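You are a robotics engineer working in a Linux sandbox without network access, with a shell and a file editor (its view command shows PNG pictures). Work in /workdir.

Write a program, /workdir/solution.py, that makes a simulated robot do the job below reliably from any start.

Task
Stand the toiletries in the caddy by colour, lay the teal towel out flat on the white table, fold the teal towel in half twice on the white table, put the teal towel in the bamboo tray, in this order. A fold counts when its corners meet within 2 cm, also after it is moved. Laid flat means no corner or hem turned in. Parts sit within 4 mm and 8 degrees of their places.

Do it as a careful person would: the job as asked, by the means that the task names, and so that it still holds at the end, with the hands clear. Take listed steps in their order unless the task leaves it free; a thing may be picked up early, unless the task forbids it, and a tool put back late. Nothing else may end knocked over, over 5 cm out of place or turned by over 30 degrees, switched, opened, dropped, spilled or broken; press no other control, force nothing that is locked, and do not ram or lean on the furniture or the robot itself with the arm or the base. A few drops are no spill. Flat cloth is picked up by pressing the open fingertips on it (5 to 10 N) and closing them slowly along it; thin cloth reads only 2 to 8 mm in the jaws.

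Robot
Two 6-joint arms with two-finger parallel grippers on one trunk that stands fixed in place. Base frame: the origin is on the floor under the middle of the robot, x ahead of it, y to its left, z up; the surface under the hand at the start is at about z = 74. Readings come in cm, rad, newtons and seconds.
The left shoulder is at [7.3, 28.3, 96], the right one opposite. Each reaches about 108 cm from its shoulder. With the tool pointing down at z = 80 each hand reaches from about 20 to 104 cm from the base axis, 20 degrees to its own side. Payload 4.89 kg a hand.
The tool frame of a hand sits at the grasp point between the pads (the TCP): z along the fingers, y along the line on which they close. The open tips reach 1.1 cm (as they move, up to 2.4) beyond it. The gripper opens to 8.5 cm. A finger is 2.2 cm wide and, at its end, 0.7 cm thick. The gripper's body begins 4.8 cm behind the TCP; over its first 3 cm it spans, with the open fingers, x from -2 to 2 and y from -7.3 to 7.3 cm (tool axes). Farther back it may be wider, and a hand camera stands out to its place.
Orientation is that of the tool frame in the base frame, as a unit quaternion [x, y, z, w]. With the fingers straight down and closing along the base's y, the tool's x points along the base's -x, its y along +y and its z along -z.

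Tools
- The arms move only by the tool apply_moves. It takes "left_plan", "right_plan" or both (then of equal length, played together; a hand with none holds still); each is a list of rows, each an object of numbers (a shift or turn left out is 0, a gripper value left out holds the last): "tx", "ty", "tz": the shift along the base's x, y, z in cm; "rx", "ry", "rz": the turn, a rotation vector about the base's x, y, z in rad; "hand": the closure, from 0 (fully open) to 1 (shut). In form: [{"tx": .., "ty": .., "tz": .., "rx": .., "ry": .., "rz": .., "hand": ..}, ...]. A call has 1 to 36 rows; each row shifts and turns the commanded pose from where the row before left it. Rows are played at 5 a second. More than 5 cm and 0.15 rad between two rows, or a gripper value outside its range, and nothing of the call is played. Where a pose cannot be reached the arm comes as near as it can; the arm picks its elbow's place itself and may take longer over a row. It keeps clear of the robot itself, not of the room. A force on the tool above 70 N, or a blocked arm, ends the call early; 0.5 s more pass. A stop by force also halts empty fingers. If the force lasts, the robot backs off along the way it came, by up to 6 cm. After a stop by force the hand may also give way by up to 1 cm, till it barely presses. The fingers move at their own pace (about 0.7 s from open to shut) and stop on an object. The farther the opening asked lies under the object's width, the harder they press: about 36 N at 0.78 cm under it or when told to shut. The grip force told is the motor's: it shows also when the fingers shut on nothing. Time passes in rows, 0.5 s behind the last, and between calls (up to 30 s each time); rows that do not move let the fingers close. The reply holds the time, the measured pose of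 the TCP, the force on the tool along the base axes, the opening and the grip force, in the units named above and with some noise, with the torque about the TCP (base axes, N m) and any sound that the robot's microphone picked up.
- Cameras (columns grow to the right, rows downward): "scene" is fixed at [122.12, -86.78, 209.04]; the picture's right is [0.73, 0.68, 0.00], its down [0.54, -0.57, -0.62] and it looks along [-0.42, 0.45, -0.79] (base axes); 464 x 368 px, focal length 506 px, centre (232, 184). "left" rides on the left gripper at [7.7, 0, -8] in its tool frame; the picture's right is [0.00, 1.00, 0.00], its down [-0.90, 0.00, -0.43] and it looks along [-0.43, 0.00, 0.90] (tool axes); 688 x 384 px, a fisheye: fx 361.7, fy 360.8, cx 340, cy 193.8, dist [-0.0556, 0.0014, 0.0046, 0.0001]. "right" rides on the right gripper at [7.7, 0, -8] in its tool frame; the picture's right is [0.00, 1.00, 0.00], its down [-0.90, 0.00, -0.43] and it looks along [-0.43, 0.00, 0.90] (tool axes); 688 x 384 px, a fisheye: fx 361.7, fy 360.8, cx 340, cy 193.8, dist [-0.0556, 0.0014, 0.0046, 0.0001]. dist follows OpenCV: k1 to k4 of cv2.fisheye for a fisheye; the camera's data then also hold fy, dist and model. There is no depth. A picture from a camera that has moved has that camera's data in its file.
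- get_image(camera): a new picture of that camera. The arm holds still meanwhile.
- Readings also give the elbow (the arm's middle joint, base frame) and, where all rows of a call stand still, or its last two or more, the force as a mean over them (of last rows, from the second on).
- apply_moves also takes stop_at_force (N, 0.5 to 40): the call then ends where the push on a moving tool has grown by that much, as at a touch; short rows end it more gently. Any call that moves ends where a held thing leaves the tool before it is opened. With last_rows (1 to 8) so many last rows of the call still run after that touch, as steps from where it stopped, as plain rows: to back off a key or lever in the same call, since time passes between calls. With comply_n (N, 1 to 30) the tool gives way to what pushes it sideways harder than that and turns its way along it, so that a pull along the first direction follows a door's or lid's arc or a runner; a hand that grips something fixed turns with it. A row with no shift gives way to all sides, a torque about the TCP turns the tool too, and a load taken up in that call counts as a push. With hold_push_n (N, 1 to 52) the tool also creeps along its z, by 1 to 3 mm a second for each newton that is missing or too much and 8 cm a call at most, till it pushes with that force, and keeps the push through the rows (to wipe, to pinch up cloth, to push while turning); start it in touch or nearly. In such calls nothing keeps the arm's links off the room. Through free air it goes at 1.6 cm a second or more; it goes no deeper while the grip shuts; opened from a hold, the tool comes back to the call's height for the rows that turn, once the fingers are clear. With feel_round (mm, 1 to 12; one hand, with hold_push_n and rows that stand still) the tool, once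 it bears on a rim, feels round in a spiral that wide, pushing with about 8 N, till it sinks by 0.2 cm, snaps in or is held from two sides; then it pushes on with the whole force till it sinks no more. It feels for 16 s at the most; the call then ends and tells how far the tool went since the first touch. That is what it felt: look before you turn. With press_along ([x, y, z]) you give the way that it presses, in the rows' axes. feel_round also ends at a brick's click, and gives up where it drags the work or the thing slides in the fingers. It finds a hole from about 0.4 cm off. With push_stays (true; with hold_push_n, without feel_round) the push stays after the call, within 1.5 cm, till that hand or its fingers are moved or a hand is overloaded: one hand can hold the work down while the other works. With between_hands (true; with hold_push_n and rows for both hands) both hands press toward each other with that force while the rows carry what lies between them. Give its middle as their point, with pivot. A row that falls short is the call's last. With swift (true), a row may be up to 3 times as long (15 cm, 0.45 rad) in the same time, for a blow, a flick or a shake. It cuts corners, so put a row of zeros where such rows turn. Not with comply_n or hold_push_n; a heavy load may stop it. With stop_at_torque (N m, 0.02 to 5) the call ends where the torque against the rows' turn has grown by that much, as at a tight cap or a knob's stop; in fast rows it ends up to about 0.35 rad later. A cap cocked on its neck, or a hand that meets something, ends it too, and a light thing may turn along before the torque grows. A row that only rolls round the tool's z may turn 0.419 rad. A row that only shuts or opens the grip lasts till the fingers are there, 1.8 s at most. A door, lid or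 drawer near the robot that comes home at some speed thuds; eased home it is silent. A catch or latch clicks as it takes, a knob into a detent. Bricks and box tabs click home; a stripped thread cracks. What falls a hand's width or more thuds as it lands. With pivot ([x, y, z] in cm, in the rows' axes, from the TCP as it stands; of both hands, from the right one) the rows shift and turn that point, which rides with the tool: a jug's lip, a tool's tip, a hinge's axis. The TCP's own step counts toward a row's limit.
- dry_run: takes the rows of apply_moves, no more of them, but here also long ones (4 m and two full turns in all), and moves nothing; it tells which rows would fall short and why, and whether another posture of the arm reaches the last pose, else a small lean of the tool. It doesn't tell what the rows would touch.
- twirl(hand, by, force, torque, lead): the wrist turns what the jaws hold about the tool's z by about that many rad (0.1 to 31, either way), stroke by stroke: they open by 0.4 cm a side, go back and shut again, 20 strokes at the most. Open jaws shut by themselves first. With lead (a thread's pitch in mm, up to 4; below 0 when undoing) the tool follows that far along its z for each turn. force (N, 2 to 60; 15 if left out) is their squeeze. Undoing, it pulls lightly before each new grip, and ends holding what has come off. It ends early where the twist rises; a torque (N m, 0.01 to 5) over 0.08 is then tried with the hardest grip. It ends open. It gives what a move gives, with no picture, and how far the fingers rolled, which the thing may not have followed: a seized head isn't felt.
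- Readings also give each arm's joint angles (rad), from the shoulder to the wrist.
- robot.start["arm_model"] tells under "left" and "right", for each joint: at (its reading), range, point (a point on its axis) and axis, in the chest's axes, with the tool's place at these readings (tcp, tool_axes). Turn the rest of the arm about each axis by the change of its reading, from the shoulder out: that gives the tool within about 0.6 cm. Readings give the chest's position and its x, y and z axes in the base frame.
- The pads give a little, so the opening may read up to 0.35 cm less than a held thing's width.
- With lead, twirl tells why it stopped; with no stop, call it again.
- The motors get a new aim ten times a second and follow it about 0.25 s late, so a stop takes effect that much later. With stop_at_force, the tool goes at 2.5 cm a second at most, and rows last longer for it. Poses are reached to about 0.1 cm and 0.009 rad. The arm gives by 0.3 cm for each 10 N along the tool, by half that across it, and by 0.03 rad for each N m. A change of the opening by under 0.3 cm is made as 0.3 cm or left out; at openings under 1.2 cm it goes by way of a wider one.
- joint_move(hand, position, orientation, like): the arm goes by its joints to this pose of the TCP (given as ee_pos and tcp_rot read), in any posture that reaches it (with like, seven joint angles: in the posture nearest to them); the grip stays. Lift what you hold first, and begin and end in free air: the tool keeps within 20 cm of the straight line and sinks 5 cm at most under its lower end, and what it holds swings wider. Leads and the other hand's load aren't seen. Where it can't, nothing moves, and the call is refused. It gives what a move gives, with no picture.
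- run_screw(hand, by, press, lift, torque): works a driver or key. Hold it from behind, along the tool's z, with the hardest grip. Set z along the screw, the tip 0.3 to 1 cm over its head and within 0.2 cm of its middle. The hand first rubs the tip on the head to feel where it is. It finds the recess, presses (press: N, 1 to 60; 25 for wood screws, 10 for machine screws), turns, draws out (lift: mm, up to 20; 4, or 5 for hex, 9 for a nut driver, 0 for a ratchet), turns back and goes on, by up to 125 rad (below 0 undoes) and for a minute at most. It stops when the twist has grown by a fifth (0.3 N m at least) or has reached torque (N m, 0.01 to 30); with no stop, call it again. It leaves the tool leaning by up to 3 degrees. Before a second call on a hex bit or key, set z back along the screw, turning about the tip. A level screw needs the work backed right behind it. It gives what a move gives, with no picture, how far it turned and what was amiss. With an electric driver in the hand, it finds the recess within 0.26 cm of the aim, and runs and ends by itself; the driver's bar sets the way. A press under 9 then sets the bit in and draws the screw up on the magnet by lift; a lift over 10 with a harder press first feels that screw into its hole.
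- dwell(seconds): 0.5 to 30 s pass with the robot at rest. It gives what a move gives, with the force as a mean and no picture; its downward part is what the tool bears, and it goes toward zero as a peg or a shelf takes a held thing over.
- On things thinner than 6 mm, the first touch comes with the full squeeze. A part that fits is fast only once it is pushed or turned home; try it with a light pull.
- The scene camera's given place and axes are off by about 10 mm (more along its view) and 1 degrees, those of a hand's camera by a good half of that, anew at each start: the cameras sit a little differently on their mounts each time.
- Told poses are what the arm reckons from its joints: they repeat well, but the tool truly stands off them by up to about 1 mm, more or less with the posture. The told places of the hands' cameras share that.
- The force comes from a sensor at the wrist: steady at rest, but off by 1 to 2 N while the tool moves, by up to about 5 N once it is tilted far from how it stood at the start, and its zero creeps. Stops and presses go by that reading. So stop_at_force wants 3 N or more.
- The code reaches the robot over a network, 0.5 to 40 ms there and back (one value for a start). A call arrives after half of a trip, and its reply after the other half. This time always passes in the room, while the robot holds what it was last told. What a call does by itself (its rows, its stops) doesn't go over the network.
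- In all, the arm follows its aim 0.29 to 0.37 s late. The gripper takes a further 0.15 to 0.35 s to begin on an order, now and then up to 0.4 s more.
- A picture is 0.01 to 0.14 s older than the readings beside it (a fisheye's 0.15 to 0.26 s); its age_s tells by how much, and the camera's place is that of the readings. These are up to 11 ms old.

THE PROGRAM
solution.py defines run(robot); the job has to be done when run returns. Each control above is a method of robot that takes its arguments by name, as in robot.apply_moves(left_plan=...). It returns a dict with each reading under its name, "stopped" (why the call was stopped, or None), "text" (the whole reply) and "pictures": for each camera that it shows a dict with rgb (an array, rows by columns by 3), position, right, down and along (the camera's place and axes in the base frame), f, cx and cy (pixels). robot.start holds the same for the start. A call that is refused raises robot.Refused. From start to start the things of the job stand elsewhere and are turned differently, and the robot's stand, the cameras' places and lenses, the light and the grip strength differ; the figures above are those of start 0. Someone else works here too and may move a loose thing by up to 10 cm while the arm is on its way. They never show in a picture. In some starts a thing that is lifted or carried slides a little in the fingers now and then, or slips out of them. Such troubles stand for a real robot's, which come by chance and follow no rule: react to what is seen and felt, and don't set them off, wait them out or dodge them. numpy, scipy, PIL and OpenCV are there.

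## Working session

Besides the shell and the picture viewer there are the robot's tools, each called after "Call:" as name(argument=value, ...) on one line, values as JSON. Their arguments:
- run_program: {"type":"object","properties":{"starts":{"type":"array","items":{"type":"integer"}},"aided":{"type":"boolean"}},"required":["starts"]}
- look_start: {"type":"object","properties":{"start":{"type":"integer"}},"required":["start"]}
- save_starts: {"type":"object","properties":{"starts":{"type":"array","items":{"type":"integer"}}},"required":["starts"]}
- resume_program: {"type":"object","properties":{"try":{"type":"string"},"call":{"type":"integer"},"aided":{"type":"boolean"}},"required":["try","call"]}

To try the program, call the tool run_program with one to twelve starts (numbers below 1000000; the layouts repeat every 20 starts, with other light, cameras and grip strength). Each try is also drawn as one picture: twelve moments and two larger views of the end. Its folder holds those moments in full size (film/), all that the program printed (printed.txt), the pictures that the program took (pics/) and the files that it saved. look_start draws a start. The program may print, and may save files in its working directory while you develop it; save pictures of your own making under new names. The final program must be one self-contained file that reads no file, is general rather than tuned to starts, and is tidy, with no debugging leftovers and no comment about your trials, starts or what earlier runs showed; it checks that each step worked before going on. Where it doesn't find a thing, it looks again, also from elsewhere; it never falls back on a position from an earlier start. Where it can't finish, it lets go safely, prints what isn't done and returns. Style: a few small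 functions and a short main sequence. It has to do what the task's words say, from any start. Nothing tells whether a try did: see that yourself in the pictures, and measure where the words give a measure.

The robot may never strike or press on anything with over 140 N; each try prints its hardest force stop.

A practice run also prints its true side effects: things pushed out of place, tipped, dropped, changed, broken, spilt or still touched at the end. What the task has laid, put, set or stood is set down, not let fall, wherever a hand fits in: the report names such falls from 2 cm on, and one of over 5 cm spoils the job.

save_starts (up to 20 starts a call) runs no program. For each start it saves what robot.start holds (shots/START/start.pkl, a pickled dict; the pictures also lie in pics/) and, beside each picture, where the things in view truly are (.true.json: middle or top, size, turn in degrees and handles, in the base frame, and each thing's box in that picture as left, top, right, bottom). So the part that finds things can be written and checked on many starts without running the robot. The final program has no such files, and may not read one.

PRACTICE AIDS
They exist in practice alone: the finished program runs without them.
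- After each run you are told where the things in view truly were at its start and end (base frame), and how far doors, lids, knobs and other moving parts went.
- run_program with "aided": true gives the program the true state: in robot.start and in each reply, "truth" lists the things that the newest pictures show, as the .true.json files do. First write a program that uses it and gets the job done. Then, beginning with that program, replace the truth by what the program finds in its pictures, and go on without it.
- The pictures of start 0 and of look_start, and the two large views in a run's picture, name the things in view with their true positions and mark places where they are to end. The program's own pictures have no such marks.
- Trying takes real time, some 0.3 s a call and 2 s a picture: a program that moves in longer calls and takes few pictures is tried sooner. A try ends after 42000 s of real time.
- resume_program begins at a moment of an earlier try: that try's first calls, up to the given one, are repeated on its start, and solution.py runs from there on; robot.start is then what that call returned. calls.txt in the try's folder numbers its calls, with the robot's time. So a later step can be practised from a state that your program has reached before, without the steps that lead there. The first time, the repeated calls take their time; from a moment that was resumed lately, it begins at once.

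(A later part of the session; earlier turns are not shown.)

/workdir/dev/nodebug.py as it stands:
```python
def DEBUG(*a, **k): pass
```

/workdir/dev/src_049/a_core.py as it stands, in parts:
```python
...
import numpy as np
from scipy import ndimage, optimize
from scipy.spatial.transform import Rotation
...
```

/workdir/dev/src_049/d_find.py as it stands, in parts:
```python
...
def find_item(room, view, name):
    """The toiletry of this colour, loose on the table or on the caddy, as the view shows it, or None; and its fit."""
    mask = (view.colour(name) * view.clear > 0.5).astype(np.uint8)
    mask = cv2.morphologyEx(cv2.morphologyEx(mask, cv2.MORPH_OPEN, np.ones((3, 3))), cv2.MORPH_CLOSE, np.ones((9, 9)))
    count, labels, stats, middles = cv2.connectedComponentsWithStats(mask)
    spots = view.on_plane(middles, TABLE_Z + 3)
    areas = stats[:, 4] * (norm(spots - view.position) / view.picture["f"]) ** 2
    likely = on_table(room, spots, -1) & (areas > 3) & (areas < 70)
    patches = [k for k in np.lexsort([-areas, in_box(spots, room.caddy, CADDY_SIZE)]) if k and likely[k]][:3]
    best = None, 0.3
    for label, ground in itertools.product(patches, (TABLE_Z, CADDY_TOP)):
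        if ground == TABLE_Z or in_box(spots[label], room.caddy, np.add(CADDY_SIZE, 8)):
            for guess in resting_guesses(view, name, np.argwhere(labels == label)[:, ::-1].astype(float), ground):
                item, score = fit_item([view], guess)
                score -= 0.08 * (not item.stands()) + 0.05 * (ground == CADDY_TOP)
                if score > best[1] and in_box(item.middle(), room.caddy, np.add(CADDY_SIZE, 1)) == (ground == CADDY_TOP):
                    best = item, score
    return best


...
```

```bash
cd /workdir && sed -n 900,1290p solution.py
```

```text
    but = (item.name, "caddy") if item.seated else (item.name,)
    return np.array([min(arms.room.clearance(LEFT, [raised(pose, up) for up in (0, 3, 7, 13)], width, but).min(), 1.6)
                     for pose, width in zip(poses, np.broadcast_to(widths, len(poses)))])


def upright_grips(item, pitch):
    """Poses that grip a standing item at this pitch, and the width that each holds."""
    step = np.pi / 2 if item.name == SOAP else np.pi / 12
    yaws = np.arange(-np.pi, np.pi, step) + heading(item.axes[:, 0]) % step * (item.name == SOAP)
    across = np.abs(np.sin(yaws - heading(item.axes[:, 0]))) > 0.7
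    return posed(item.foot[:2], item.foot[2] + GRIP_HEIGHT, yaws, pitch), np.where(across, item.size[0], item.size[1])


def plan_grip(arms, item, pitches=(0, 0.2, 0.4, -0.2, 0.6, -0.4)):
    """The best way to take a standing item and put it in its place: clearance, both poses and the width held."""
    best, goal = None, seat(arms.room, item.name)
    for pitch in pitches:
        (takes, widths), (puts, put_widths) = upright_grips(item, pitch), upright_grips(goal, pitch)
        take_gaps, put_gaps = way_down(arms, item, takes, widths + 2.2), way_down(arms, goal, puts, put_widths + 1.0)
        gaps = np.minimum.outer(take_gaps, put_gaps) - 9 * np.not_equal.outer(widths, put_widths)
        turns = np.abs(np.subtract.outer(takes[:, 3], puts[:, 3])) + np.abs(takes[:, 3:4]) + np.abs(puts[:, 3])
        scores = gaps + 0.2 * np.add.outer(take_gaps, put_gaps) - 0.8 * abs(pitch) - 0.04 * turns - 0.1 * put_widths
        i, j = np.unravel_index(scores.argmax(), scores.shape)
        if best is None or scores[i, j] > best[0]:
            best = scores[i, j], gaps[i, j], takes[i], puts[j], widths[i]
    return best[1:]


def holds(arms, width):
    return abs(arms.width(LEFT) - width + 0.1) < 0.45


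def let_go(arms, width):
    """Open a little, so that the item can right itself between the fingers, and rise."""
    arms.grip([LEFT], [width + 0.3] * 3 + [width + 1.0])
    arms.move({LEFT: [at_height(arms.pose[LEFT], max(CRUISE_Z, arms.pose[LEFT][2]))]}, step=2.0)


def take(arms, item, pose, width):
    """Grip the item, if a last look finds it still in its place. Returns whether it is held."""
    opening = min(width + 2.2, OPEN)
    arms.travel({LEFT: raised(pose, 9)}, width=opening)
    seen, score = fit_item([arms.look(LEFT)], item, (8, 4, 2))
    if score < 0.12 or norm(seen.middle() - item.middle()) > 0.7:
        return False
    if not arms.move({LEFT: [pose]}, step=1.5, stop_at_force=5):
        arms.grip([LEFT], np.linspace(width + 1.4, width - 0.8, 6))
        if holds(arms, width):
            return True
    let_go(arms, opening - 1.0)
    return False


def low_way(room, item, poses, width):
    """The way through these poses, raised where the held item or the hand would not pass."""
    way, posts = sampled([poses], 1.5)[0], np.vstack(list(room.posts.values()))
    reach = norm(item.size[:2]) / 2 if item.stands() else item.size[2] - 2
    under = norm(way[:, None, :2] - posts[:, :2]) < posts[:, 2] + reach + 0.7
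    ground = np.where(under, np.maximum(posts[:, 3], CADDY_TOP) + SKIM, TABLE_Z).max(1)
    way[:, 2] = np.maximum(way[:, 2], ground + SKIM + GRIP_HEIGHT)
    tight = way[:, 2] < CRUISE_Z
    while tight.any():
        tight[tight] = room.clearance(LEFT, way[tight], width) < 0.7
        way[tight, 2] += 1.5
        tight &= way[:, 2] < CRUISE_Z
    return at_height(way, ndimage.maximum_filter1d(way[:, 2], 3))


def carry(arms, item, goal, width):
    """Take the held item to just over this pose: low, if it is known where all else stands."""
    room, here = arms.room, arms.pose[LEFT]
    room.posts.pop(item.name, None)
    floor = here[2] if len(room.items) == len(SIZES) else CRUISE_Z
    steps = posed(np.r_[[[0, 0]], 8 * unit(room.caddy[2] + np.arange(4) * np.pi / 2)])
    ways = [low_way(room, item, at_height([here, here + out, goal + back, goal], floor), width)
            for out, back in itertools.product(steps, repeat=2)]
    for way in sorted(ways, key=lambda way: (way[:, 2] - TABLE_Z - GRIP_HEIGHT).sum())[:5]:
        if arms.clearance({LEFT: way}, width) > 0.3 and arms.reaches({LEFT: way}):
            arms.move({LEFT: way}, step=1.6, persist=False)
            break
    else:
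        arms.travel({LEFT: at_height(goal, CRUISE_Z)}, step=2.2)
    if arms.reply["stopped"] or not holds(arms, width):
        raise Trouble(f"the {item.name} toiletry has slipped")


def set_down(arms, item, pose, width):
    """Set the held item on the table by this pose, or else where the hand is, feeling for the table."""
    if holds(arms, width):
        with contextlib.suppress(Trouble):
            carry(arms, item, pose, width)
    if holds(arms, width):
        arms.move({LEFT: [at_height(arms.pose[LEFT], min(pose[2], arms.pose[LEFT][2]) - 1)]}, step=0.2, stop_at_force=4)


def leave(arms, name, width):
    """Let the item go and see where it has come to rest: in its place, or elsewhere."""
    room, below = arms.room, lifted(arms.pose[LEFT][:2], TABLE_Z)
    remember(room, name, Item(name, below, np.eye(3)))
    let_go(arms, width)
    if not (in_box(below, room.caddy, np.add(CADDY_SIZE, 3)) and seen_seated(arms, name)):
        locate(arms, name)


def rim_contact(arms):
    """Press the held item lightly on what stops it, and tell from the torque where on its foot that is."""
    loads = []
    for by in (-0.13, 0.55):
        arms.move({LEFT: [raised(arms.pose[LEFT], by)]})
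        arms.reply = arms.robot.dwell(seconds=0.5)
        loads.append(np.r_[arms.force(LEFT), arms.reply["left_ft_torque"]])
    force, torque = np.split(loads[0] - loads[1], 2)
    foot = TIP * tool_axes(arms.pose[LEFT])[:, 2] - GRIP_HEIGHT * UP
    return np.cross(UP, 100 * torque - np.cross(foot, force))[:2] / max(force[2], 1) * (force[2] > 1)


def ease_in(arms, name, pose, width):
    """Lower the item into its hole; where it meets the rim, lift it and shift away from there."""
    rim, shift, last = pose[2] + CADDY_TOP - CADDY_FLOOR, np.zeros(2), np.zeros(2)
    for _ in range(10):
        aim = pose + posed(turned(shift, arms.room.caddy[2]), -0.5)
        arms.move({LEFT: [at_height(aim, arms.pose[LEFT][2])]})
        arms.move({LEFT: [aim]}, step=0.15, stop_at_force=4)
        if not holds(arms, width) or arms.pose[LEFT][2] > rim + 0.8:
            break
        if arms.pose[LEFT][2] < rim - 1.0:
            return arms.grip([LEFT], [width - 0.8] * 3, hold_push_n=4, press_along=[0, 0, -1])
        contact = turned(rim_contact(arms), -arms.room.caddy[2]) / SIZES[name][:2]
        away = -contact / (norm(contact) + 1e-6)
        shift, last = 0.7 * shift + away * (0.17 if away @ last > 0.7 else 0.1), away
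    arms.move({LEFT: [raised(arms.pose[LEFT], 2 * SKIM * holds(arms, width))]}, step=1.5)
    raise Trouble(f"the {name} toiletry has slid in the fingers or does not find its hole")


def square_up(arms, soap, width):
    """Close once on the two faces of the soap that are not this far apart: that sets it true to the hand."""
    poses, widths = map(np.concatenate, zip(*(upright_grips(soap, pitch) for pitch in (0, 0.3, -0.3))))
    gaps = way_down(arms, soap, poses, widths + 2.2) - 9 * (widths == width)
    k = np.argmax(gaps - np.abs(poses[:, 3:5]) @ [0.04, 0.8])
    if gaps[k] > 0.3 and take(arms, soap, poses[k], widths[k]):
        let_go(arms, widths[k])


def line_up(arms, item, put, width):
    """Bring the held item to just over its hole and look at the caddy from there. Returns the pose that seats it."""
    room, yaw = arms.room, put[3] - arms.room.caddy[2]
    carry(arms, item, put, width)
    for above in (2 * SKIM, 5.0, 9.0):
        arms.move({LEFT: [at_height(put, CADDY_TOP + GRIP_HEIGHT + above)]}, step=1.0, stop_at_force=5)
        view = arms.look(LEFT)
        if fit_caddy([view], room.caddy, reaches=(6, 3, 2))[2][0] >= 40:
            break
    if not (holds(arms, width) and track_caddy(arms, view)):
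        raise Trouble("the toiletry has slipped or the caddy has moved")
    return np.r_[seat(room, item.name).at([0, 0, GRIP_HEIGHT]), put[3] + wrap(room.caddy[2] + yaw - put[3]), put[4:]]


def stow(arms, item):
    """Take a standing item to its place in the caddy, or else put it back."""
    gap, pose, put, width = plan_grip(arms, item)
    if gap < SQUEEZE:
        raise Trouble(f"there is no room to take the {item.name} toiletry")
    if item.name == SOAP:
        square_up(arms, item, width)
    if take(arms, item, pose, width):
        try:
            ease_in(arms, item.name, line_up(arms, item, put, width), width)
        except Trouble:
            set_down(arms, item, pose, width)
        leave(arms, item.name, width)


def plan_righting(arms, item, width, lean, sense):
    """Clearance and poses to take a lying item by a grip that leans toward its top and to set it on a free spot.

    From a good lean it is swung upright; else it is laid there so that it can be taken that way next.
    """
    room, point, upright = arms.room, item.at([0, 0, GRIP_HEIGHT - 0.8]), lean > 0.3
    pose = posed(point[:2], max(TABLE_Z + 0.5 + 0.8 * abs(lean), point[2] - 0.6),
                 heading(sense * item.axes[:, 2]), sense * lean)
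    spots = grid([35, -10], [80, 40], 5).reshape(-1, 2)
    z, pitch = (TABLE_Z + GRIP_HEIGHT - 0.8, sense * (lean - np.pi / 2)) if upright else pose[[2, 4]]
    puts = posed(spots[np.argsort(-room.free_gap(spots))[:16], None], z, np.arange(-3, 3.1, 0.5), pitch).reshape(-1, 6)
    then = raised(puts, 7) if upright else posed(puts[:, :2], z + 0.7, puts[:, 3], sense * 0.8)
    gaps = np.min([room.clearance(LEFT, poses, width + 1, [item.name]) for poses in (puts, raised(puts, 14), then)], 0)
    k = np.argmax(np.minimum(gaps, 3) + 0.3 * np.minimum(room.free_gap(puts[:, :2]), 10)
                  - 0.05 * norm(puts[:, :2] - [55, 15]) - 0.1 * abs(puts[:, 3] - pose[3]))
    return min(way_down(arms, item, [pose], width + 2.2)[0], gaps[k]), upright, pose, puts[k]


def draw_clear(arms, item):
    """With the shut fingertips on it, draw a lying item a little way from what it lies against."""
    room, middle, ways = arms.room, item.middle(), unit(np.arange(24) * np.pi / 12)
    room.posts.pop(item.name)
    away = ways[np.argmax(room.free_gap(middle[:2] + 2 * ways))]
    poses = np.array([posed(middle[:2] - 0.5 * away, middle[2] + 1, wrap(heading(away) + turn)) for turn in (0, np.pi)])
    gaps = way_down(arms, item, poses, 0)
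    pose = poses[np.argmax(gaps - 0.1 * np.abs(poses[:, 3]))]
    remember(room, item.name, item)
    if gaps.max() < SQUEEZE:
        raise Trouble(f"there is no room to take the {item.name} toiletry")
    arms.travel({LEFT: raised(pose, 6)}, width=0)
    arms.move({LEFT: [raised(pose, -0.5)]}, step=0.2, stop_at_force=3)
    slide = posed(np.outer(np.clip(np.arange(-1, 3.5, 0.25), 0, 2.6), away))
    arms.play({LEFT: arms.pose[LEFT] + slide}, hold_push_n=4, press_along=[0, 0, -1])
    let_go(arms, 0)


def stand_up(arms, item):
    """Set a lying item on its foot, or at least move it to where that can be done."""
    width = item.size[1 if abs(item.axes[2, 0]) > 0.7 else 0]
    plans = [plan_righting(arms, item, width, lean, sense) for lean in (0.8, 0.6, 0.4, 0, -0.3, -0.6) for sense in (1, -1)]
    gap, upright, pose, put = max(plans, key=lambda plan: min(plan[0], 1.2) + 0.8 * plan[1])
    if gap < -0.2:
        draw_clear(arms, item)
    elif take(arms, item, pose, width):
        set_down(arms, item, put, width)
        leave(arms, item.name, width)


def seen_seated(arms, name):
    """Whether the item's colour and top show in its place in the caddy, from either side. If so, that is noted."""
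    for turn in (np.pi / 2, -np.pi / 2, np.pi / 2):
        view = arms.inspect(LEFT, seat(arms.room, name).middle(), 24, wrap(arms.room.caddy[2] + turn), 0.0)
        if track_caddy(arms, view):
            item = seat(arms.room, name)
            facing = item.size[0] / 2 * unit(heading(view.position - item.foot))
            body = item.foot + np.linspace([[0, 0, 0.6], [*facing, 3.2]], [[0, 0, 3], [*facing, 0.68 * item.size[2]]], 9)
            seen, score = fit_item([view], item, (4, 2))
            top_fits = score > 0.2 if name == SOAP else whiteness(view, item) > 0.1
            if top_fits and (evidence([view], name, body) > 0.3).sum() >= 4 and norm(seen.foot - item.foot) < 0.6:
                remember(arms.room, name, item)
                return True
    return False


def stand_toiletries(arms):
    """Put each toiletry in its place, those that are easy to get at first, and try again where it fails."""
    room, tries = arms.room, dict.fromkeys(SIZES, 0)

    def ease(name):
        item = room.items.get(name)
        return (min(plan_grip(arms, item)[0], 1.0) if item and item.stands() else 0) - 0.3 * tries[name]

    while left := [name for name in SIZES if name not in room.items or not room.items[name].seated]:
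        name = max(left, key=ease)
        tries[name] += 1
        if tries[name] > 12:
            raise Trouble(f"the {name} toiletry would not go into the caddy")
        try:
            item = locate(arms, name)
            if not (in_box(item.foot, room.caddy, CADDY_SIZE) and seen_seated(arms, name)):
                (stow if item.stands() else stand_up)(arms, item)
        except Trouble as trouble:
            tries[name] += 3
            seen_seated(arms, name)


# ---------------------------------------------------------------- seeing the towel

TOWEL = np.array([27.5, 41.0])
THICKNESS = 0.55
CELL = 0.2
WATCHING = {LEFT: posed([52, 17], 114, 0, 0.35), RIGHT: posed([66, -17], 112, 0, 0.2)}


def table_view(arms, camera, view=None):
    """A picture in which all that the other arm and the tall things cover counts as not seen."""
    view = view or arms.look(camera)
    posts = np.vstack(list(arms.room.posts.values()))
    posts = posts[posts[:, 3] > TABLE_Z + 3]
    balls = [np.c_[posts[:, :2], TABLE_Z + share * (posts[:, 3] - TABLE_Z - posts[:, 2] / 2), posts[:, 2] * 1.2]
             for share in (0.4, 0.6, 0.8, 1)]
    balls += [part[0] + [0, 0, 0, 1.5] for hand in BOTH
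              for part in arm_shape(hand, arms.pose[hand], OPEN)[hand == camera:2]]
    for *middle, radius in np.vstack(balls):
        if (middle - view.position) @ view.axes[2] > 0:
            size = 1.1 * view.picture["f"] * radius / norm(middle - view.position)
            cv2.circle(view.clear, view.project(middle).astype(int).tolist(), int(size) + 1, 0, -1)
    return view


class Cloth:
    """The towel as it shows from above: the cells that it covers, its outline (anticlockwise) and its corners."""

    def __init__(self, room, views, z):
        self.origin, self.z = room.low - 5, z
        points = lifted(grid(self.origin, room.high + 5, CELL), z)
        votes = weights = best = 0
        for view in views:
            rays = view.position - points
            sight = view.sample(view.clear, points) * rays[..., 2] / norm(rays)
            weight = sight ** 6 / norm(rays) ** 2
            votes, weights = votes + weight * view.sample(view.colour("teal"), points), weights + weight
            best = np.maximum(best, sight)
        covered = ndimage.gaussian_filter(votes / (weights + 1e-12), 1) > 0.5
        covered = cv2.morphologyEx(covered.astype(np.uint8), cv2.MORPH_OPEN, np.ones((3, 3)))
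        lines = cv2.findContours(covered, cv2.RETR_EXTERNAL, cv2.CHAIN_APPROX_NONE)[0]
        line = max(lines, key=cv2.contourArea, default=np.zeros((1, 1, 2), np.int32))
        self.area = cv2.contourArea(line) * CELL ** 2
        self.mask = cv2.drawContours(0 * covered, [line], 0, 1, -1)
        self.sight = ndimage.minimum_filter(best, 9)[line[:, 0, 1], line[:, 0, 0]]
        self.outline = ndimage.gaussian_filter1d(self.origin + CELL * line[:, 0, ::-1], 1, axis=0, mode="wrap")
        self.middle = self.origin + CELL * np.argwhere(self.mask).mean(0)
        back, ahead = (np.roll(self.outline, steps, 0) - self.outline for steps in (14, -14))
        self.angles = (heading(back) - heading(ahead)) % (2 * np.pi)
        self.inward = unit(heading(ahead) + self.angles / 2)
        self.corners = np.nonzero((self.angles == ndimage.minimum_filter1d(self.angles, 25, mode="wrap"))
                                  & (self.angles < 2.4))[0]

    def between(self, first, last):
        """The outline from one of its points on to another."""
        return np.roll(self.outline, -first, 0)[:(last - first) % len(self.outline) + 1]

    def bulge(self, first, last):
        """How far the outline strays from the straight line between two of its points."""
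        part = self.between(first, last) - self.outline[first]
        return np.abs(turned(part, -heading(part[-1]))[:, 1]).max()

    def rectangle(self):
        """The four corners, if the outline has just four straight sides that meet squarely; else None."""
        four = np.sort(sorted(self.corners, key=lambda k: self.angles[k])[:4])
        if len(four) < 4 or max(self.bulge(a, b) for a, b in zip(four, np.roll(four, -1))) > 1.3:
            return None
        corners = self.outline[four] - 0.25 * self.inward[four]
        directions = heading(np.roll(corners, -1, 0) - corners)
        square = np.abs(wrap(directions - np.roll(directions, 1) - np.pi / 2)).max() < 0.16
        return corners if square and np.abs(self.angles[four] - np.pi / 2).max() < 0.45 else None

    def box(self):
        """Four corners, anticlockwise, each as far out along both sides as the outline reaches near it."""
        middle, _, degrees = cv2.minAreaRect(np.float32(self.outline))
        own = turned(self.outline - middle, -np.radians(degrees))
        corners = [sign * (sign * own[own @ sign > (own @ sign).max() - 2]).max(0)
                   for sign in np.array([[1, 1], [-1, 1], [-1, -1], [1, -1]])]
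        return middle + turned(corners, np.radians(degrees))

    def drift(self, view, xy):
        """How far the cloth round xy lies from where it was seen, and the area that does not match even so."""
        first = np.round((xy - self.origin) / CELL).astype(int)
        points = self.origin + CELL * (first + grid([-60, -60], [61, 61], 1))
        seen = evidence([view], "teal", lifted(points, self.z)).astype(np.float32)
        known = np.pad(self.mask, 68)[first[0]:first[0] + 137, first[1]:first[1] + 137]
        fits = cv2.matchTemplate(2 * known.astype(np.float32) - 1, seen, cv2.TM_CCORR)
        shifts = -CELL * grid([-8, -8], [9, 9], 1)
        misses = (np.abs(seen).sum() - fits) / 2 * CELL ** 2 + 0.8 * norm(shifts)
        return shifts.reshape(-1, 2)[misses.argmin()], misses.min()


def see_towel(arms):
    """Look the table over from above, till the whole outline of the towel has been seen steeply."""
    room = arms.room
    arms.travel(WATCHING)
    arms.grip(BOTH, [OPEN])
    views = [table_view(arms, hand) for hand in BOTH]
    spots = list(room.low + TABLE_SIZE * [[0.25, 0.25], [0.25, 0.7], [0.7, 0.25], [0.7, 0.7]])
    for _ in range(7):
        cloth = Cloth(room, views, TABLE_Z + 1)
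        if cloth.area > 100 and cloth.sight.min() > 0.75:
            break
        spot = cloth.outline[cloth.sight.argmin()] if cloth.area > 100 or not spots else spots.pop(0)
        hand = LEFT if spot[1] > 0 else RIGHT
        views.append(table_view(arms, hand, arms.inspect(hand, lifted(spot, TABLE_Z), 42 + len(views), 0, 0.3)))
    if cloth.area < 100:
        raise Trouble("the towel is not to be seen")
    layers = min(TOWEL.prod() / cloth.area, 4)
    return Cloth(room, views, room.ground(cloth.middle) + 0.1 + layers * THICKNESS / 2)


def sides(corners):
    return norm(np.roll(corners, -1, 0) - corners)


def facing(corners, toward):
    """A box's corners, anticlockwise, beginning with the two that lie this way."""
    corners = corners[np.argsort(heading(corners - corners.mean(0)))]
    return np.roll(corners, -np.argmax(np.sin(heading(np.roll(corners, -1, 0) - corners) - toward)), 0)


# ---------------------------------------------------------------- holding cloth

PINCH = 4.6          # the opening with which the fingertips are set on the cloth
LOW = TABLE_Z + 0.9  # fingertips that hold cloth just off the table
HOVER = TABLE_Z + 9
ARMS_APART = 0.5
SCOOP_ROLL = 0.35


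def way_gaps(arms, hand, ways, width):
    """The least clearance along each of many ways."""
    return arms.room.clearance(hand, ways.reshape(-1, 6), width).reshape(ways.shape[:2]).min(1)
```

```bash
cd /workdir && sed -n 1290,1640p solution.py
```

```text
    return arms.room.clearance(hand, ways.reshape(-1, 6), width).reshape(ways.shape[:2]).min(1)


def variants(xy, heights, yaw, rolls=0.0):
    """Ways that take the fingertips through these places, with the hand turned by half turns and leaning."""
    return np.array([posed(xy, heights, flipped, pitch, rolls * np.cos(flipped - yaw))
                     for flipped in wrap(yaw, np.pi) + np.array([0, np.pi, -np.pi]) for pitch in (0, 0.15, -0.15, 0.3, -0.3)])


def assign(arms, grips, width, choices=BOTH):
    """All clear ways to give each grip, an array of ways to choose from, a hand and one of them; best first."""
    found = []
    for hands in itertools.permutations(choices, len(grips)):
        short = []
        for hand, ways in zip(hands, grips):
            gaps = np.minimum(way_gaps(arms, hand, ways, width), 2.0)
            costs = 4 * np.abs(ways[:, 0, 4]) + 0.15 * np.abs(ways[:, :, 3]).max(1)
            costs += 0.004 * norm(ways[:, :, :2] - [20, 42 * SIDE[hand]]).max(1)
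            short.append([(gaps[k], costs[k], ways[k]) for k in np.argsort(costs) if gaps[k] > 0.3])
        for choice in itertools.product(*short):
            gaps, costs, ways = zip(*choice)
            ways = dict(zip(hands, ways))
            gap = min(*gaps, arms_gap(*(ways.get(hand, ASIDE[hand]) for hand in BOTH), width).min() - ARMS_APART)
            found += [(sum(costs) - gap, ways)] if gap > 0.3 else []
    return [ways for _, ways in sorted(found, key=lambda entry: entry[0])]


def touch(arms, cloth, poses, opening):
    """Set the open fingertips on the cloth, if it still lies as it was seen. Returns whether it did."""
    arms.travel({hand: at_height(poses[hand], HOVER) if hand in poses else ASIDE[hand] for hand in BOTH},
                floor=HOVER + 3, width=opening)
    drifts = [cloth.drift(table_view(arms, hand), pose[:2]) for hand, pose in poses.items()]
    if max(miss for _, miss in drifts) > (25 if cloth.area > 450 else 50):
        return False
    for (hand, pose), (shift, _) in zip(poses.items(), drifts):
        arms.move({hand: [at_height(pose + posed(shift), HOVER - 2)]})
        arms.move({hand: [at_height(pose + posed(shift), TABLE_Z + 0.4 - set_back(opening))]}, step=0.3, stop_at_force=5)
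    return True


def pinch(arms, cloth, poses):
    """Press the open fingertips on the cloth and close them slowly along it. Returns whether all then hold it."""
    hands = list(poses)
    if not touch(arms, cloth, poses, PINCH):
        return False
    arms.grip(hands, [PINCH] * 3 + list(np.linspace(PINCH, 0, 10)) + [0], hold_push_n=7, press_along=[0, 0, -1])
    if not arms.reply["stopped"]:
        arms.move({hand: [raised(arms.pose[hand], 1.5)] for hand in hands}, step=0.8)
        if holds_cloth(arms, hands):
            return True
    release(arms, hands, smooth=True)
    return False


def pinned(pin, widths, rolls):
    """For these openings and rolls, the poses that keep the upper fingertip where the rolled pose pin is."""
    poses = posed(pin[:2], *pin[2:5], np.sign(pin[5]) * rolls)
    axes, widths = tool_axes(poses), np.asarray(widths)[..., None]
    poses[..., :3] += set_back(widths) * axes[..., 2] - np.sign(pin[5]) * widths / 2 * axes[..., 1]
    return poses


def scoop(arms, cloth, pins, depth, gap):
    """Take all layers at an edge: one fingertip pins them so deep inside it, the other closes along the table.

    Returns whether the cloth still lay as it was seen.
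    """
    opening, paths = depth + 1.0, {}
    firsts = {hand: pinned(pin, opening, 0.03) for hand, pin in pins.items()}
    if not touch(arms, cloth, firsts, opening):
        return False
    widths = np.r_[opening, np.linspace(opening, gap, int(3 * (opening - gap)) + 1), gap]
    for hand, pin in pins.items():
        pin, spans = pin + (arms.pose[hand] - firsts[hand]) * [1, 1, 1, 0, 0, 0], np.maximum(widths, 1.0)
        thickness = pin[2] - arms.room.ground(pin[:2]) - 1.1 * abs(pin[4]) - 0.22
        paths[hand] = pinned(raised(pin, -0.1), spans, np.clip(thickness / (spans + 0.7), 0.03, SCOOP_ROLL))
    arms.move({hand: path[:1] for hand, path in paths.items()})
    arms.play(paths, widths[1:])
    if loose := [hand for hand in pins if arms.reply[hand + "_grip_force"] < 3]:
        arms.grip(loose, [gap - 0.32] * 2)
    return True


def holds_cloth(arms, hands):
    return all(0.12 < arms.width(hand) < 3 for hand in hands)


def release(arms, hands, opening=PINCH, slide=0 * UP, smooth=False):
    """Open, sliding this way, and rise. To smooth a pinched fold out, the fingertips bear on it as they part."""
    widths = list(np.linspace(1.2, opening + 0.6, int(opening) + 2))
    if smooth:
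        arms.grip(hands, [0] * 4 + widths, slide, hold_push_n=3, press_along=[0, 0, -1])
    arms.grip(hands, widths[-1:] if smooth else widths, slide)
    arms.move({hand: way_out(arms.pose[hand]) for hand in hands}, step=2.0)


def way_out(pose):
    """Back along the fingers, then up, the roll undone."""
    back = np.r_[-tool_axes(pose)[:, 2], 0, 0, 0]
    return [pose + back, pose + 2 * back, pose + 3.5 * back, (pose + 3.5 * back) * [1, 1, 1, 1, 1, 0] + posed([0, 0], 5.5)]


def stretch(arms, ways):
    """Draw the hands apart till the cloth between them is taut, as far as the arms then have room on these ways."""
    apart = posed(unit(heading(arms.pose[LEFT] - arms.pose[RIGHT])))
    left, right = sampled([ways[hand] for hand in BOTH], 4.0)
    most = next((by for by in (2.5, 1.5, 0.8) if arms_gap(left + by * apart, right - by * apart, 1).min() > 2.6), 0.3)
    arms.move({hand: [arms.pose[hand] + most * SIDE[hand] * apart] for hand in BOTH}, step=0.12, stop_at_force=4)


# ---------------------------------------------------------------- laying the towel out

GOING = np.array([0, 1 / 3, 2 / 3, 1, 1, 1, 1, 1])   # at each pose of a way: the share of the way to its start,
DRAWN = np.array([0, 0, 0, 0, 0.1, 0.4, 0.75, 1])    # and that of drawing the cloth out from there


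def free_stretches(room, hang, breadth):
    """Rows of start, direction, length and merit for drawing out cloth that hangs so long and so broad.

    Best is a long stretch, square to the table, that leaves the cloth where the hands have the most room.
    """
    roomy = (room.low + room.high) / 2 * [0.5, 1] + [25, -1]
    starts = grid(room.low + 3, room.high, 2.5).reshape(-1, 2)
    starts = starts[(room.free_gap(starts) > 4) & (starts[:, 0] < 85) & (np.abs(starts[:, 1]) < 40)]
    angles, found = np.arange(-np.pi, np.pi, np.pi / 12), []
    for extra in (10, 5, 1):
        swept = grid([-1, -0.5], [hang + extra + 4.1, 0.51], np.array([(hang + extra + 5) / 10, 1 / 8]))
        swept = np.array([turned(swept.reshape(-1, 2) * [1, breadth], angle) for angle in angles])
        gaps = room.free_gap(starts[:, None, None] + swept).min(2)
        away = norm(starts[:, None] + (extra + hang / 2) * unit(angles) - roomy)
        merit = np.minimum(gaps, 4) + 0.1 * extra - 0.12 * away + 0.6 * np.cos(4 * angles) * (breadth in TOWEL)
        i, j = np.nonzero(gaps > 1)
        found.append(np.c_[starts[i], angles[j], np.full(len(i), hang + extra), merit[i, j]])
    return np.vstack(found)


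def drawing_ways(poses, options, heights):
    """Ways, by option and hand, that lift the cloth, bring it over the start, turning as one, and draw it out."""
    here, starts, turns = poses[:, :2].mean(0), options[:, None, :2], GOING * options[:, 5:]
    pulls = options[:, 3:4] * unit(options[:, 2])
    middles = here + GOING[:, None] * (starts - here) + DRAWN[:, None] * pulls[:, None]
    return np.stack([posed(middles + norm(pose[:2] - here) * unit(heading(pose[:2] - here) + turns),
                           heights, pose[3] + turns, pose[4]) for pose in poses], 1)


def plan_drawing(arms, poses, options, ahead, period, heights):
    """The ways for the best of these stretches that the hands can follow from their poses, or None.

    Without turning, the hands would have to draw toward ahead, give or take period.
    """
    room, hands = arms.room, list(poses)
    turns = wrap(options[:, 2] - ahead, period)
    options = np.c_[options, turns][np.argsort(0.5 * np.abs(turns) - options[:, 4])][:4000]
    best = -np.inf, None
    for first in range(0, len(options), 100):
        ways = drawing_ways(np.array(list(poses.values())), options[first:first + 100], heights)
        under = np.linspace(ways[:, 0, 1:3, :2], ways[:, -1, 1:3, :2], 5, axis=1).reshape(len(ways), 10, 2)
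        clear = room.post_gap(lifted(lifted(under, TABLE_Z + 7), 3)) > 1
        for k, hand in enumerate(hands):
            leans = np.array([ways[:, k] + posed([0, 0], pitch=lean * (GOING - DRAWN)) for lean in (0, 0.6, -0.6)])
            gaps = np.minimum(way_gaps(arms, hand, np.concatenate(leans), 1).reshape(3, -1), [[2], [1.9], [1.9]])
            ways[:, k] = leans[gaps.argmax(0), np.arange(len(ways))]
            clear &= gaps.max(0) > 1
        for way in ways[clear][:8]:
            gap = arms.clearance(dict(zip(hands, np.hstack([way, raised(way[:, -1:], 9)]))), 1, ASIDE)
            best = max(best, (gap - first / 500, dict(zip(hands, way))), key=lambda plan: plan[0]) if gap > 0.3 else best
            if best[0] > 0.9 - first / 250:
                return best[1]
    return best[1]


def holds_to_try(cloth, let_go_at, tries):
    """Where to take the towel up next, best first: the corners, the length that will hang, and its breadth.

    Best is a straight edge as long as one of the towel's own, by both of its ends. Failing that, the two
    ends of a diagonal, or else a single tip: from either, the towel falls open further.
    """
    found = []
    doubt = {k: 3 * max(cloth.angles[k] - 1.75, 0) + 1.5 * max(1.3 - cloth.angles[k], 0)
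             + 1.5 * (norm(let_go_at - cloth.outline[k]) < 7).sum() ** 2 for k in cloth.corners}
    for a, b in itertools.permutations(cloth.corners, 2):
        length, bulge = norm(cloth.outline[a] - cloth.outline[b]), cloth.bulge(a, b)
        for edge, other in (TOWEL, TOWEL[::-1]):
            if -3.5 < length - edge < 1.5 and bulge < 3 and cloth.area > 380:
                found.append((10 - doubt[a] - doubt[b] - bulge - 0.6 * abs(length - edge), (a, b), other - 3, edge))
        if a < b and length > norm(TOWEL) - 5 and tries % 4 != 3:
            found.append((4.5 - 0.5 * (doubt[a] + doubt[b]) - 0.3 * abs(length - norm(TOWEL)), (a, b), 24, length))
    for k in cloth.corners:
        far = norm(let_go_at - cloth.outline[k]).min() if len(let_go_at) else norm(cloth.outline[k] - cloth.middle)
        found.append((0.03 * far - 1 - 0.5 * abs(cloth.angles[k] - 1.5), (k,), norm(TOWEL) - 3, 18))
    return [hold[1:] for hold in sorted(found, reverse=True)]


def plan_spread(arms, cloth, corners, hang, breadth):
    """Ways for hands that pinch the cloth at these corners and draw it out, or None."""
    points = [cloth.outline[k] + (1.9 + max(1.5 - cloth.angles[k], 0)) * cloth.inward[k] for k in corners]
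    yaw = heading(points[1] - points[0] if len(points) == 2 else cloth.inward[corners[0]])
    ahead, period = yaw - np.pi / 2 * (len(points) - 1), 2 * np.pi if breadth in TOWEL else np.pi
    heights = LOW + np.interp(GOING + DRAWN, [0, 1, 2], [12, hang + 1.5, 0])
    options = free_stretches(arms.room, hang, breadth)
    for ways in assign(arms, [variants(xy, (LOW, HOVER, heights[0]), yaw) for xy in points], PINCH)[:4]:
        ways = plan_drawing(arms, {hand: way[0] for hand, way in ways.items()}, options, ahead, period, heights)
        if ways:
            return ways
    return None


def draw_out(arms, ways):
    """Lift the held cloth till it hangs still, taut between the hands, draw it out along the ways and let go."""
    arms.move({hand: way[:4] for hand, way in ways.items()}, step=2.5)
    if len(ways) == 2 and holds_cloth(arms, ways):
        stretch(arms, {hand: way[3:] for hand, way in ways.items()})
    arms.robot.dwell(seconds=1.5)
    arms.move({hand: way[4:] + posed((arms.pose[hand] - way[3])[:2]) for hand, way in ways.items()}, step=1.8)
    toward = heading(sum(way[-1] - way[3] for way in ways.values()))
    release(arms, list(ways), PINCH, lifted(0.6 * unit(toward), 0), smooth=True)


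def spread(arms, cloth, let_go_at, tries):
    """Take the towel up and draw it out once. Returns where the hands have let go of it since it last moved."""
    for hold in holds_to_try(cloth, let_go_at, tries):
        if ways := plan_spread(arms, cloth, *hold):
            if pinch(arms, cloth, {hand: way[0] for hand, way in ways.items()}):
                draw_out(arms, ways)
                let_go_at = []
            return np.array([*let_go_at, *(arms.pose[hand][:2] for hand in ways)])
    raise Trouble("there is no way to take the towel up")


# ---------------------------------------------------------------- folding the towel

# How deep an edge is held, how far from its ends, with what gap and roll; how far beyond the other edge each hand
# aims it and how far aside, for the layers shift as they bend; how high it is let go, and with what opening.
Fold = collections.namedtuple("Fold", "depth inset gap roll beyond aside height opening")
FIRST_FOLD = Fold(depth=3.8, inset=2.0, gap=0.8, roll=0.05, beyond=(0.9, 0.5), aside=0.8, height=1.1, opening=3.0)
SECOND_FOLD = Fold(depth=4.7, inset=5.0, gap=1.1, roll=0.25, beyond=(1.8,), aside=0.0, height=1.5, opening=3.6)
DRAG_DEPTH = 3.0


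def halved(corners, toward):
    """The corners of a box once it is folded in half this way."""
    a, b, c, d = facing(corners, toward)
    return np.array([a, b, (b + c) / 2, (a + d) / 2])


def plan_fold(arms, corners, fold, toward, other):
    """Ways for the hands that lay an edge over on the opposite one, which lies toward, or None; and their last roll.

    Each begins over the edge and goes on where the hand has shut. The other fold is made toward other.
    """
    a, b, c, d = facing(corners, toward + np.pi)
    along, over = unit(heading(b - a)), unit(heading(c + d - a - b))
    shares = np.array([0, 0, 0.03, 0.25, 0.45, 0.55, 0.75, 0.9, 1])
    ends = sorted(([a, d] + fold.inset * along, [b, c] - fold.inset * along), key=lambda end: -end[0] @ unit(other))
    lines = [(first + fold.depth * over, last + fold.aside * unit(other) - (fold.depth - beyond) * over)
             for (first, last), beyond in zip(ends, fold.beyond)]
    arch = 0.85 * np.minimum(shares, 1 - shares) * norm(lines[0][0] - lines[0][1]) + [11, 0, 1.5, 1.5, 0, 0, 0, 0, 0]
    landing = np.outer(np.arange(len(shares)) == 0, -(fold.depth + 1) / 2 * over)
    for roll in (0.8, 0.65, 0.5):
        rolls = np.r_[0, np.interp(shares[1:], [0, 0.5, 1], [-fold.roll, 0.1, roll])]
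        grips = [variants(p + np.outer(shares, q - p) + landing, LOW + fold.height * shares + arch,
                          heading(over) + np.pi / 2, rolls) for p, q in lines]
        for ways in assign(arms, grips, PINCH)[:1]:
            return ways, roll
    return None, 0


def curves(start, angle, end, last_angle):
    """Smooth lines from a place and direction to another, as rows of x, y and direction; short and gentle ones first."""
    t, found = np.linspace(0, 1, 25)[:, None], []
    for lead, trail in itertools.product((5, 12, 22, 35), repeat=2):
        points = np.array([start, start + lead * unit(angle), end - trail * unit(last_angle), end])[:, None]
        for _ in range(2):
            points = (1 - t) * points[:-1] + t * points[1:]
        found.append(lifted((1 - t) * points[0] + t * points[1], np.unwrap(heading(points[1] - points[0]))))
    steps = np.diff(found, axis=1)
    return np.array(found)[np.argsort((norm(steps[..., :2]) + 150 * steps[..., 2] ** 2 / norm(steps[..., :2])).sum(1))]


def plan_drag(arms, corners, ahead):
    """The right hand's way that draws the folded towel, by its end that lies ahead, into the tray; or None.

    It begins over that end. The towel trails the hand round to the tray's far end and over its rim.
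    """
    room, (a, b, c, d) = arms.room, facing(corners, ahead)
    ahead, length, inward = heading(a + b - c - d), norm(a + b - c - d) / 2, wrap(room.tray[2], np.pi) + np.pi
    trail, rim = 0.7 * length - DRAG_DEPTH, room.tray[:2] - TRAY_SIZE[0] / 2 * unit(inward)
    onward = np.array([1, 0.5 * length + 10, 0.5 * length + 19])
    for curve in curves(0.15 * (a + b) + 0.35 * (c + d), ahead, rim - (3 + 0.7 * length) * unit(inward), inward):
        xy = curve[:, :2] + trail * unit(curve[:, 2])
        edges = np.array([p + side * norm(a - b) / 2 * unit(curve[:, 2] + np.pi / 2) for p in (curve[:, :2], xy) for side in (1, -1)])
        xy = np.vstack([xy[0] + (DRAG_DEPTH + 1) / 2 * unit(ahead), xy[0], xy, xy[-1] + np.outer(onward, unit(inward))])
        heights = TABLE_Z + np.r_[12, 0.9, [3] * len(curve), 5.5, 5.5, 2.2]
        ways = variants(xy, heights, ahead + np.pi / 2, np.r_[0, [SCOOP_ROLL] * (len(xy) - 3), 0.1, -0.15])
        ways[..., 3] += np.pad(curve[:, 2] - curve[0, 2], (2, 3), "edge")
        if room.free_gap(edges).min() > 0 and np.abs(np.diff(curve[:, 2])).max() < 0.8:
            for choice in assign(arms, [ways[np.abs(ways[:, 0, 4]) < 0.2]], PINCH, [RIGHT])[:1]:
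                return choice
    return None


def plan_folds(arms, corners):
    """The directions of the two folds, across the short side first, that leave the hands the most room; or None."""
    long, best = heading(np.diff(corners, axis=0)[sides(corners)[:2].argmax()]), (0, None)
    for first, second in itertools.product((long + np.pi / 2, long - np.pi / 2), (long, long + np.pi)):
        half = halved(corners, first)
        ease = plan_fold(arms, corners, FIRST_FOLD, first, second)[1] * plan_fold(arms, half, SECOND_FOLD, second, first)[1]
        if ease > best[0] and (ways := plan_drag(arms, halved(half, second), second + np.pi)):
            ease -= 0.02 * np.abs(np.diff(ways[RIGHT][:, 3])).sum()
            best = max(best, (ease, (first, second)), key=lambda plan: plan[0])
    return best[1]


def take_edge(arms, cloth, plan, depth, gap):
    """Scoop the towel up where the ways from plan(corners) begin, looking again if it was moved. Returns the ways."""
    for _ in range(3):
        ways = plan(cloth.box())
        if ways and scoop(arms, cloth, {hand: way[1] for hand, way in ways.items()}, depth, gap):
            return ways
        cloth = see_towel(arms)
    raise Trouble("the hands cannot get at the towel's edge")


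def fold_in_half(arms, cloth, fold, toward, other):
    """Lay one half of the towel over on the other."""
    ways = take_edge(arms, cloth, lambda corners: plan_fold(arms, corners, fold, toward, other)[0], fold.depth, fold.gap)
    arms.move({hand: way[2:] for hand, way in ways.items()}, step=1.6)
    release(arms, list(ways), fold.opening, 0.3 * UP)


def draw_to_tray(arms, cloth, ahead):
    """Draw the folded towel into the tray by its closed end, which lies ahead. Returns how far that turned it."""
    room = arms.room
    tray = find_tray(room, [arms.inspect(RIGHT, lifted(room.tray[:2], TABLE_Z), 42)])
    room.tray = room.tray if tray is None else tray
    way = take_edge(arms, cloth, lambda corners: plan_drag(arms, corners, ahead), DRAG_DEPTH, 0)[RIGHT]
    if not arms.move({RIGHT: way[2:-3]}, step=2.0, persist=False):
        arms.move({RIGHT: way[-3:]}, step=1.5, persist=False)
    release(arms, [RIGHT], 3.4)
    return arms.pose[RIGHT][3] - way[0, 3]


# ---------------------------------------------------------------- checking the folds

def hem_ends(shade):
    """For each cell, how sharply the brightness falls from row to row, all along a line that ends there."""
    wide, narrow = (ndimage.gaussian_filter(shade, (blur, 3), (1, 0)) for blur in (8, 1.5))
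    lines = (cv2.line(np.zeros((31, 101)), (50, 15), (0, row), 1) for row in range(3, 28, 2))
    fall = np.minimum(wide - narrow, 0.04)
    return np.max([cv2.filter2D(fall, -1, line / line.sum(), borderType=cv2.BORDER_CONSTANT) for line in lines], 0)
```

```bash
cd /workdir && sed -n 1640,1771p solution.py
```

```text
def layer_corners(view, corner, axes, z):
    """At this corner of the folded towel: the top layer's own corner, and those that stick out farthest."""
    cells = grid([-10, -10], [2, 2], 0.06)
    points = lifted(corner + cells @ axes, z)
    teal = cv2.morphologyEx(view.sample(view.colour("teal"), points), cv2.MORPH_CLOSE, np.ones((7, 7)))
    cloth = ndimage.binary_opening(teal > 0.5, np.ones((3, 3)))
    if cloth.mean() < 0.2:
        raise Trouble("the towel's corner is not to be seen")
    shade = np.log(view.sample(view.value, points) + 0.05)
    shade = teal * shade + (1 - teal) * (np.median(shade[cloth]) - 0.6)
    ends = np.minimum(hem_ends(shade), hem_ends(shade.T).T) * ndimage.minimum_filter(view.sample(view.clear, points), 25)
    top = cells.reshape(-1, 2)[np.argmax((ends > 0.027) + ends - 0.01 * cells.sum(-1))]
    outermost = cells[cloth][np.argmax(cells[cloth] @ unit(np.array([0.35, 0.8, 1.2])).T, 0)]
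    return corner + np.vstack([top, outermost]) @ axes


def see_corners(arms, cloth, toward, other):
    """Look from right above at the towel's corner that lies these two ways. Returns the layers' corners there."""
    corners = cloth.box()
    k = np.argmax(corners @ (unit(toward) + unit(other)))
    hand, idle = BOTH if corners[k, 1] > 3 else BOTH[::-1]
    z = 2 * cloth.z - arms.room.ground(cloth.middle) - 0.3
    arms.travel({idle: ASIDE[idle]})
    view = arms.inspect(hand, lifted(corners[k], z), 24, floor=TABLE_Z + 7)
    return layer_corners(view, corners[k], unit(heading(corners[k] - corners[[k - 1, k - 3]])), z)


def see_folded(arms, size):
    """The towel, if it now fills a box of this size."""
    cloth = see_towel(arms)
    if np.abs(np.sort(sides(cloth.box())) - np.repeat(size, 2) - 0.6).max() > 1.8 or cloth.area < 0.9 * size.prod():
        raise Trouble("the towel does not lie neatly folded")
    return cloth


def check_meeting(corners, limit):
    if norm(corners - corners[:, None]).max() > limit:
        raise Trouble("the towel's corners do not meet")


# ---------------------------------------------------------------- the job

MEETING_LIMITS = np.linspace(1.3, 2.0, 8)   # try by try, how far apart the corners that show may lie


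def lay_flat(arms):
    """Spread the towel till it lies flat with room to fold it. Returns it and the directions of the two folds."""
    arms.room.posts.pop("towel", None)
    let_go_at = np.zeros((0, 2))
    for tries in range(20):
        cloth = see_towel(arms)
        corners, least = cloth.rectangle(), np.repeat(TOWEL, 2) - (1.0 if tries < 4 else 1.8)
        if tries and corners is not None and (np.sort(sides(corners)) > least).all():
            if directions := plan_folds(arms, cloth.box()):
                return cloth, directions
        let_go_at = spread(arms, cloth, let_go_at, tries)
    raise Trouble("the towel would not lie flat")


def fold_twice(arms, cloth, first, second, limit):
    """Fold the flat towel these two ways, and see that its corners meet within limit. Returns it."""
    fold_in_half(arms, cloth, FIRST_FOLD, first, second)
    cloth = see_folded(arms, TOWEL / [2, 1])
    for end in (second + np.pi, second):
        lower = see_corners(arms, cloth, first, end)
        check_meeting(lower, MEETING_LIMITS[-1] + 0.1)
    fold_in_half(arms, cloth, SECOND_FOLD, second, first)
    cloth = see_folded(arms, TOWEL / 2)
    lowest = lower - FIRST_FOLD.aside / 2 * unit(second)
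    check_meeting(np.vstack([lowest, lower, see_corners(arms, cloth, first, second)]), limit + 0.4)
    return cloth


def put_in_tray(arms, cloth, first, second, limit):
    """Take the towel, folded these two ways, into the tray, and see that its corners still meet within limit."""
    for _ in range(3):
        first, second = draw_to_tray(arms, cloth, second + np.pi) + np.array([first, second])
        cloth = see_folded(arms, TOWEL / 2)
        if in_box(cloth.outline, arms.room.tray, TRAY_SIZE).all():
            return check_meeting(see_corners(arms, cloth, first, second), limit)
    raise Trouble("the towel would not go into the tray")


def see_to_towel(arms, limit):
    """Lay the towel flat, fold it twice and put it in the tray."""
    cloth, directions = lay_flat(arms)
    cloth = fold_twice(arms, cloth, *directions, limit)
    put_in_tray(arms, cloth, *directions, limit)


def check_toiletries(arms):
    """Look whether each toiletry still stands in its place, and put back any that does not."""
    for name in SIZES:
        if not seen_seated(arms, name):
            remember(arms.room, name, None)
    stand_toiletries(arms)


def free_hands(arms):
    """Set down whatever a hand still holds, and take both hands up and out of the way."""
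    with contextlib.suppress(Trouble, arms.robot.Refused):
        arms.note(arms.robot.dwell(seconds=0.5), BOTH)
        for hand in BOTH:
            if arms.reply[hand + "_grip_force"] > 5:
                arms.move({hand: [at_height(arms.pose[hand], LOW)]}, step=0.4, stop_at_force=4)
                release(arms, [hand], 5.5)
        arms.travel(ASIDE)


def attempt(arms, what, step, tries=((), ())):
    """Do a step, with the arguments of one try after another, till it works. Returns whether it did, or says why not."""
    for arguments in tries:
        try:
            step(arms, *arguments)
            return True
        except (Trouble, arms.robot.Refused) as trouble:
            reason = trouble
            free_hands(arms)
    print(f"Not done: {what}, as {reason}.")
    return False


def run(robot):
    arms = Arms(robot, Room())
    if attempt(arms, "the whole job", survey):
        stood = attempt(arms, "standing the toiletries in the caddy", stand_toiletries)
        attempt(arms, "folding the towel and putting it in the tray", see_to_towel, zip(MEETING_LIMITS))
        if stood:
            attempt(arms, "keeping the toiletries in the caddy", check_toiletries)
    free_hands(arms)
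```

```bash
cd /workdir && grep -n -B3 -A4 'except Trouble as trouble' src/e_items.py; cat > dev/final.sh <<'EOF'
cat src/*.py | grep -v '#D$' | sed 's/^        except Trouble as trouble:$/        except Trouble:/' > solution.py
python3 dev/lint.py solution.py
EOF
cat > dev/lint.py <<'EOF'
import ast, sys, builtins, symtable
src = open(sys.argv[1]).read()
tree = ast.parse(src)
loads = {n.id for n in ast.walk(tree) if isinstance(n, ast.Name) and isinstance(n.ctx, ast.Load)}
attrs = {n.attr for n in ast.walk(tree) if isinstance(n, ast.Attribute)}
top = symtable.symtable(src, "s", "exec")
defined = {s.get_name() for s in top.get_symbols() if s.is_assigned() or s.is_imported() or s.is_namespace()}
print("unused globals:", sorted(defined - loads - {"run"}))
def walk(t):
    for s in t.get_symbols():
        if s.is_global() and s.get_name() not in defined and not hasattr(builtins, s.get_name()):
            print("undefined", s.get_name(), "in", t.get_name())
    for c in t.get_children():
        walk(c)
walk(top)
for f in ast.walk(tree):
    if isinstance(f, ast.FunctionDef):
        st = {n.id for n in ast.walk(f) if isinstance(n, ast.Name) and isinstance(n.ctx, ast.Store)} | {a.arg for a in f.args.args} | {h.name for h in ast.walk(f) if isinstance(h, ast.ExceptHandler) and h.name}
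        ld = {n.id for n in ast.walk(f) if isinstance(n, ast.Name) and isinstance(n.ctx, ast.Load)}
        if st - ld - {"_", "self"}:
            print("unused in", f.name, st - ld - {"_", "self"})
    if isinstance(f, ast.ClassDef):
        for m in f.body:
            if isinstance(m, ast.FunctionDef) and m.name not in attrs and not m.name.startswith("__"):
                print("unused method", m.name)
print("longest line", max(map(len, src.splitlines())), "lines", len(src.splitlines()))
EOF
sh dev/final.sh; python3 -c "import solution"; cp solution.py dev/solution_final1.py
```

```text
394-            item = locate(arms, name)
395-            if not (in_box(item.foot, room.caddy, CADDY_SIZE) and seen_seated(arms, name)):
396-                (stow if item.stands() else stand_up)(arms, item)
397:        except Trouble as trouble:
398-            log("TROUBLE", trouble)  #D
399-            tries[name] += 3
400-            seen_seated(arms, name)
unused globals: ['optimize']
unused in find_item {'count'}
unused in stand_up {'upright'}
longest line 134 lines 1771
```

```bash
cd /workdir && grep -n 'optimize' src/*.py dev/head.py dev/track.py dev/dbg.py dev/nodebug.py dev/caddies.py; grep -n 'upright' src/e_items.py; sed -i 's/^from scipy import ndimage, optimize$/from scipy import ndimage/' src/a_core.py && sed -i 's/count, labels, stats, middles = cv2/_, labels, stats, middles = cv2/' src/d_find.py && sed -i "s|grep -v '#D\$' \| sed |grep -v '#D\$' \| sed 's/^    gap, upright, pose, put = max/    gap, _, pose, put = max/' \| sed |" dev/final.sh && cat dev/final.sh && sh dev/final.sh && python3 -c "import solution" && cp solution.py dev/solution_final1.py; grep -c '#D$' src/*.py; grep -h '#D$' src/*.py | grep -v 'log(' 
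```

```text
src/a_core.py:14:from scipy import ndimage, optimize
137:def upright_grips(item, pitch):
149:        (takes, widths), (puts, put_widths) = upright_grips(item, pitch), upright_grips(goal, pitch)
275:    poses, widths = map(np.concatenate, zip(*(upright_grips(soap, pitch) for pitch in (0, 0.3, -0.3))))
316:    From a good lean it is swung upright; else it is laid there so that it can be taken that way next.
318:    room, point, upright = arms.room, item.at([0, 0, GRIP_HEIGHT - 0.8]), lean > 0.3
322:    z, pitch = (TABLE_Z + GRIP_HEIGHT - 0.8, sense * (lean - np.pi / 2)) if upright else pose[[2, 4]]
324:    then = raised(puts, 7) if upright else posed(puts[:, :2], z + 0.7, puts[:, 3], sense * 0.8)
328:    return min(way_down(arms, item, [pose], width + 2.2)[0], gaps[k]), upright, pose, puts[k]
354:    gap, upright, pose, put = max(plans, key=lambda plan: min(plan[0], 1.2) + 0.8 * plan[1])
cat src/*.py | grep -v '#D$' | sed 's/^    gap, upright, pose, put = max/    gap, _, pose, put = max/' | sed 's/^        except Trouble as trouble:$/        except Trouble:/' > solution.py
python3 dev/lint.py solution.py
unused globals: []
longest line 134 lines 1771
src/a_core.py:0
src/b_move.py:3
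src/c_view.py:0
src/d_find.py:0
src/e_items.py:16
src/f_towel.py:1
src/g_cloth.py:8
src/h_fold.py:8
src/i_main.py:6
            text = self.robot.dry_run(**plans)["text"]  #D
            return "fall short" not in text  #D
    span = norm((arms.pose[LEFT] - arms.pose[RIGHT])[:2])  #D
Q = {}  #D
            DEBUG(arms, "pinched", list(ways), ways=[w[[0, 1, -1]].round(2) for w in ways.values()], who=list(ways))  #D
    TRACK(3 - len(fold.beyond), cloth.middle, toward, other, box=cloth.box())  #D
    DEBUG(arms, "down", list(ways))  #D
    TRACK(3, cloth.middle, 0, 0, tray=room.tray)  #D
    TRACK(4, cloth.middle, way[-1, 3] - way[0, 3], 0)  #D
        DEBUG(arms, "runin", [RIGHT], turn=np.abs(np.diff(way[:, 3])).sum())  #D
    DEBUG(arms, "down", [RIGHT])  #D
    KEEP(arms, view, hand, cloth, k)  #D
    DONE(cloth)  #D
        SEEN(cloth, tries)  #D
```

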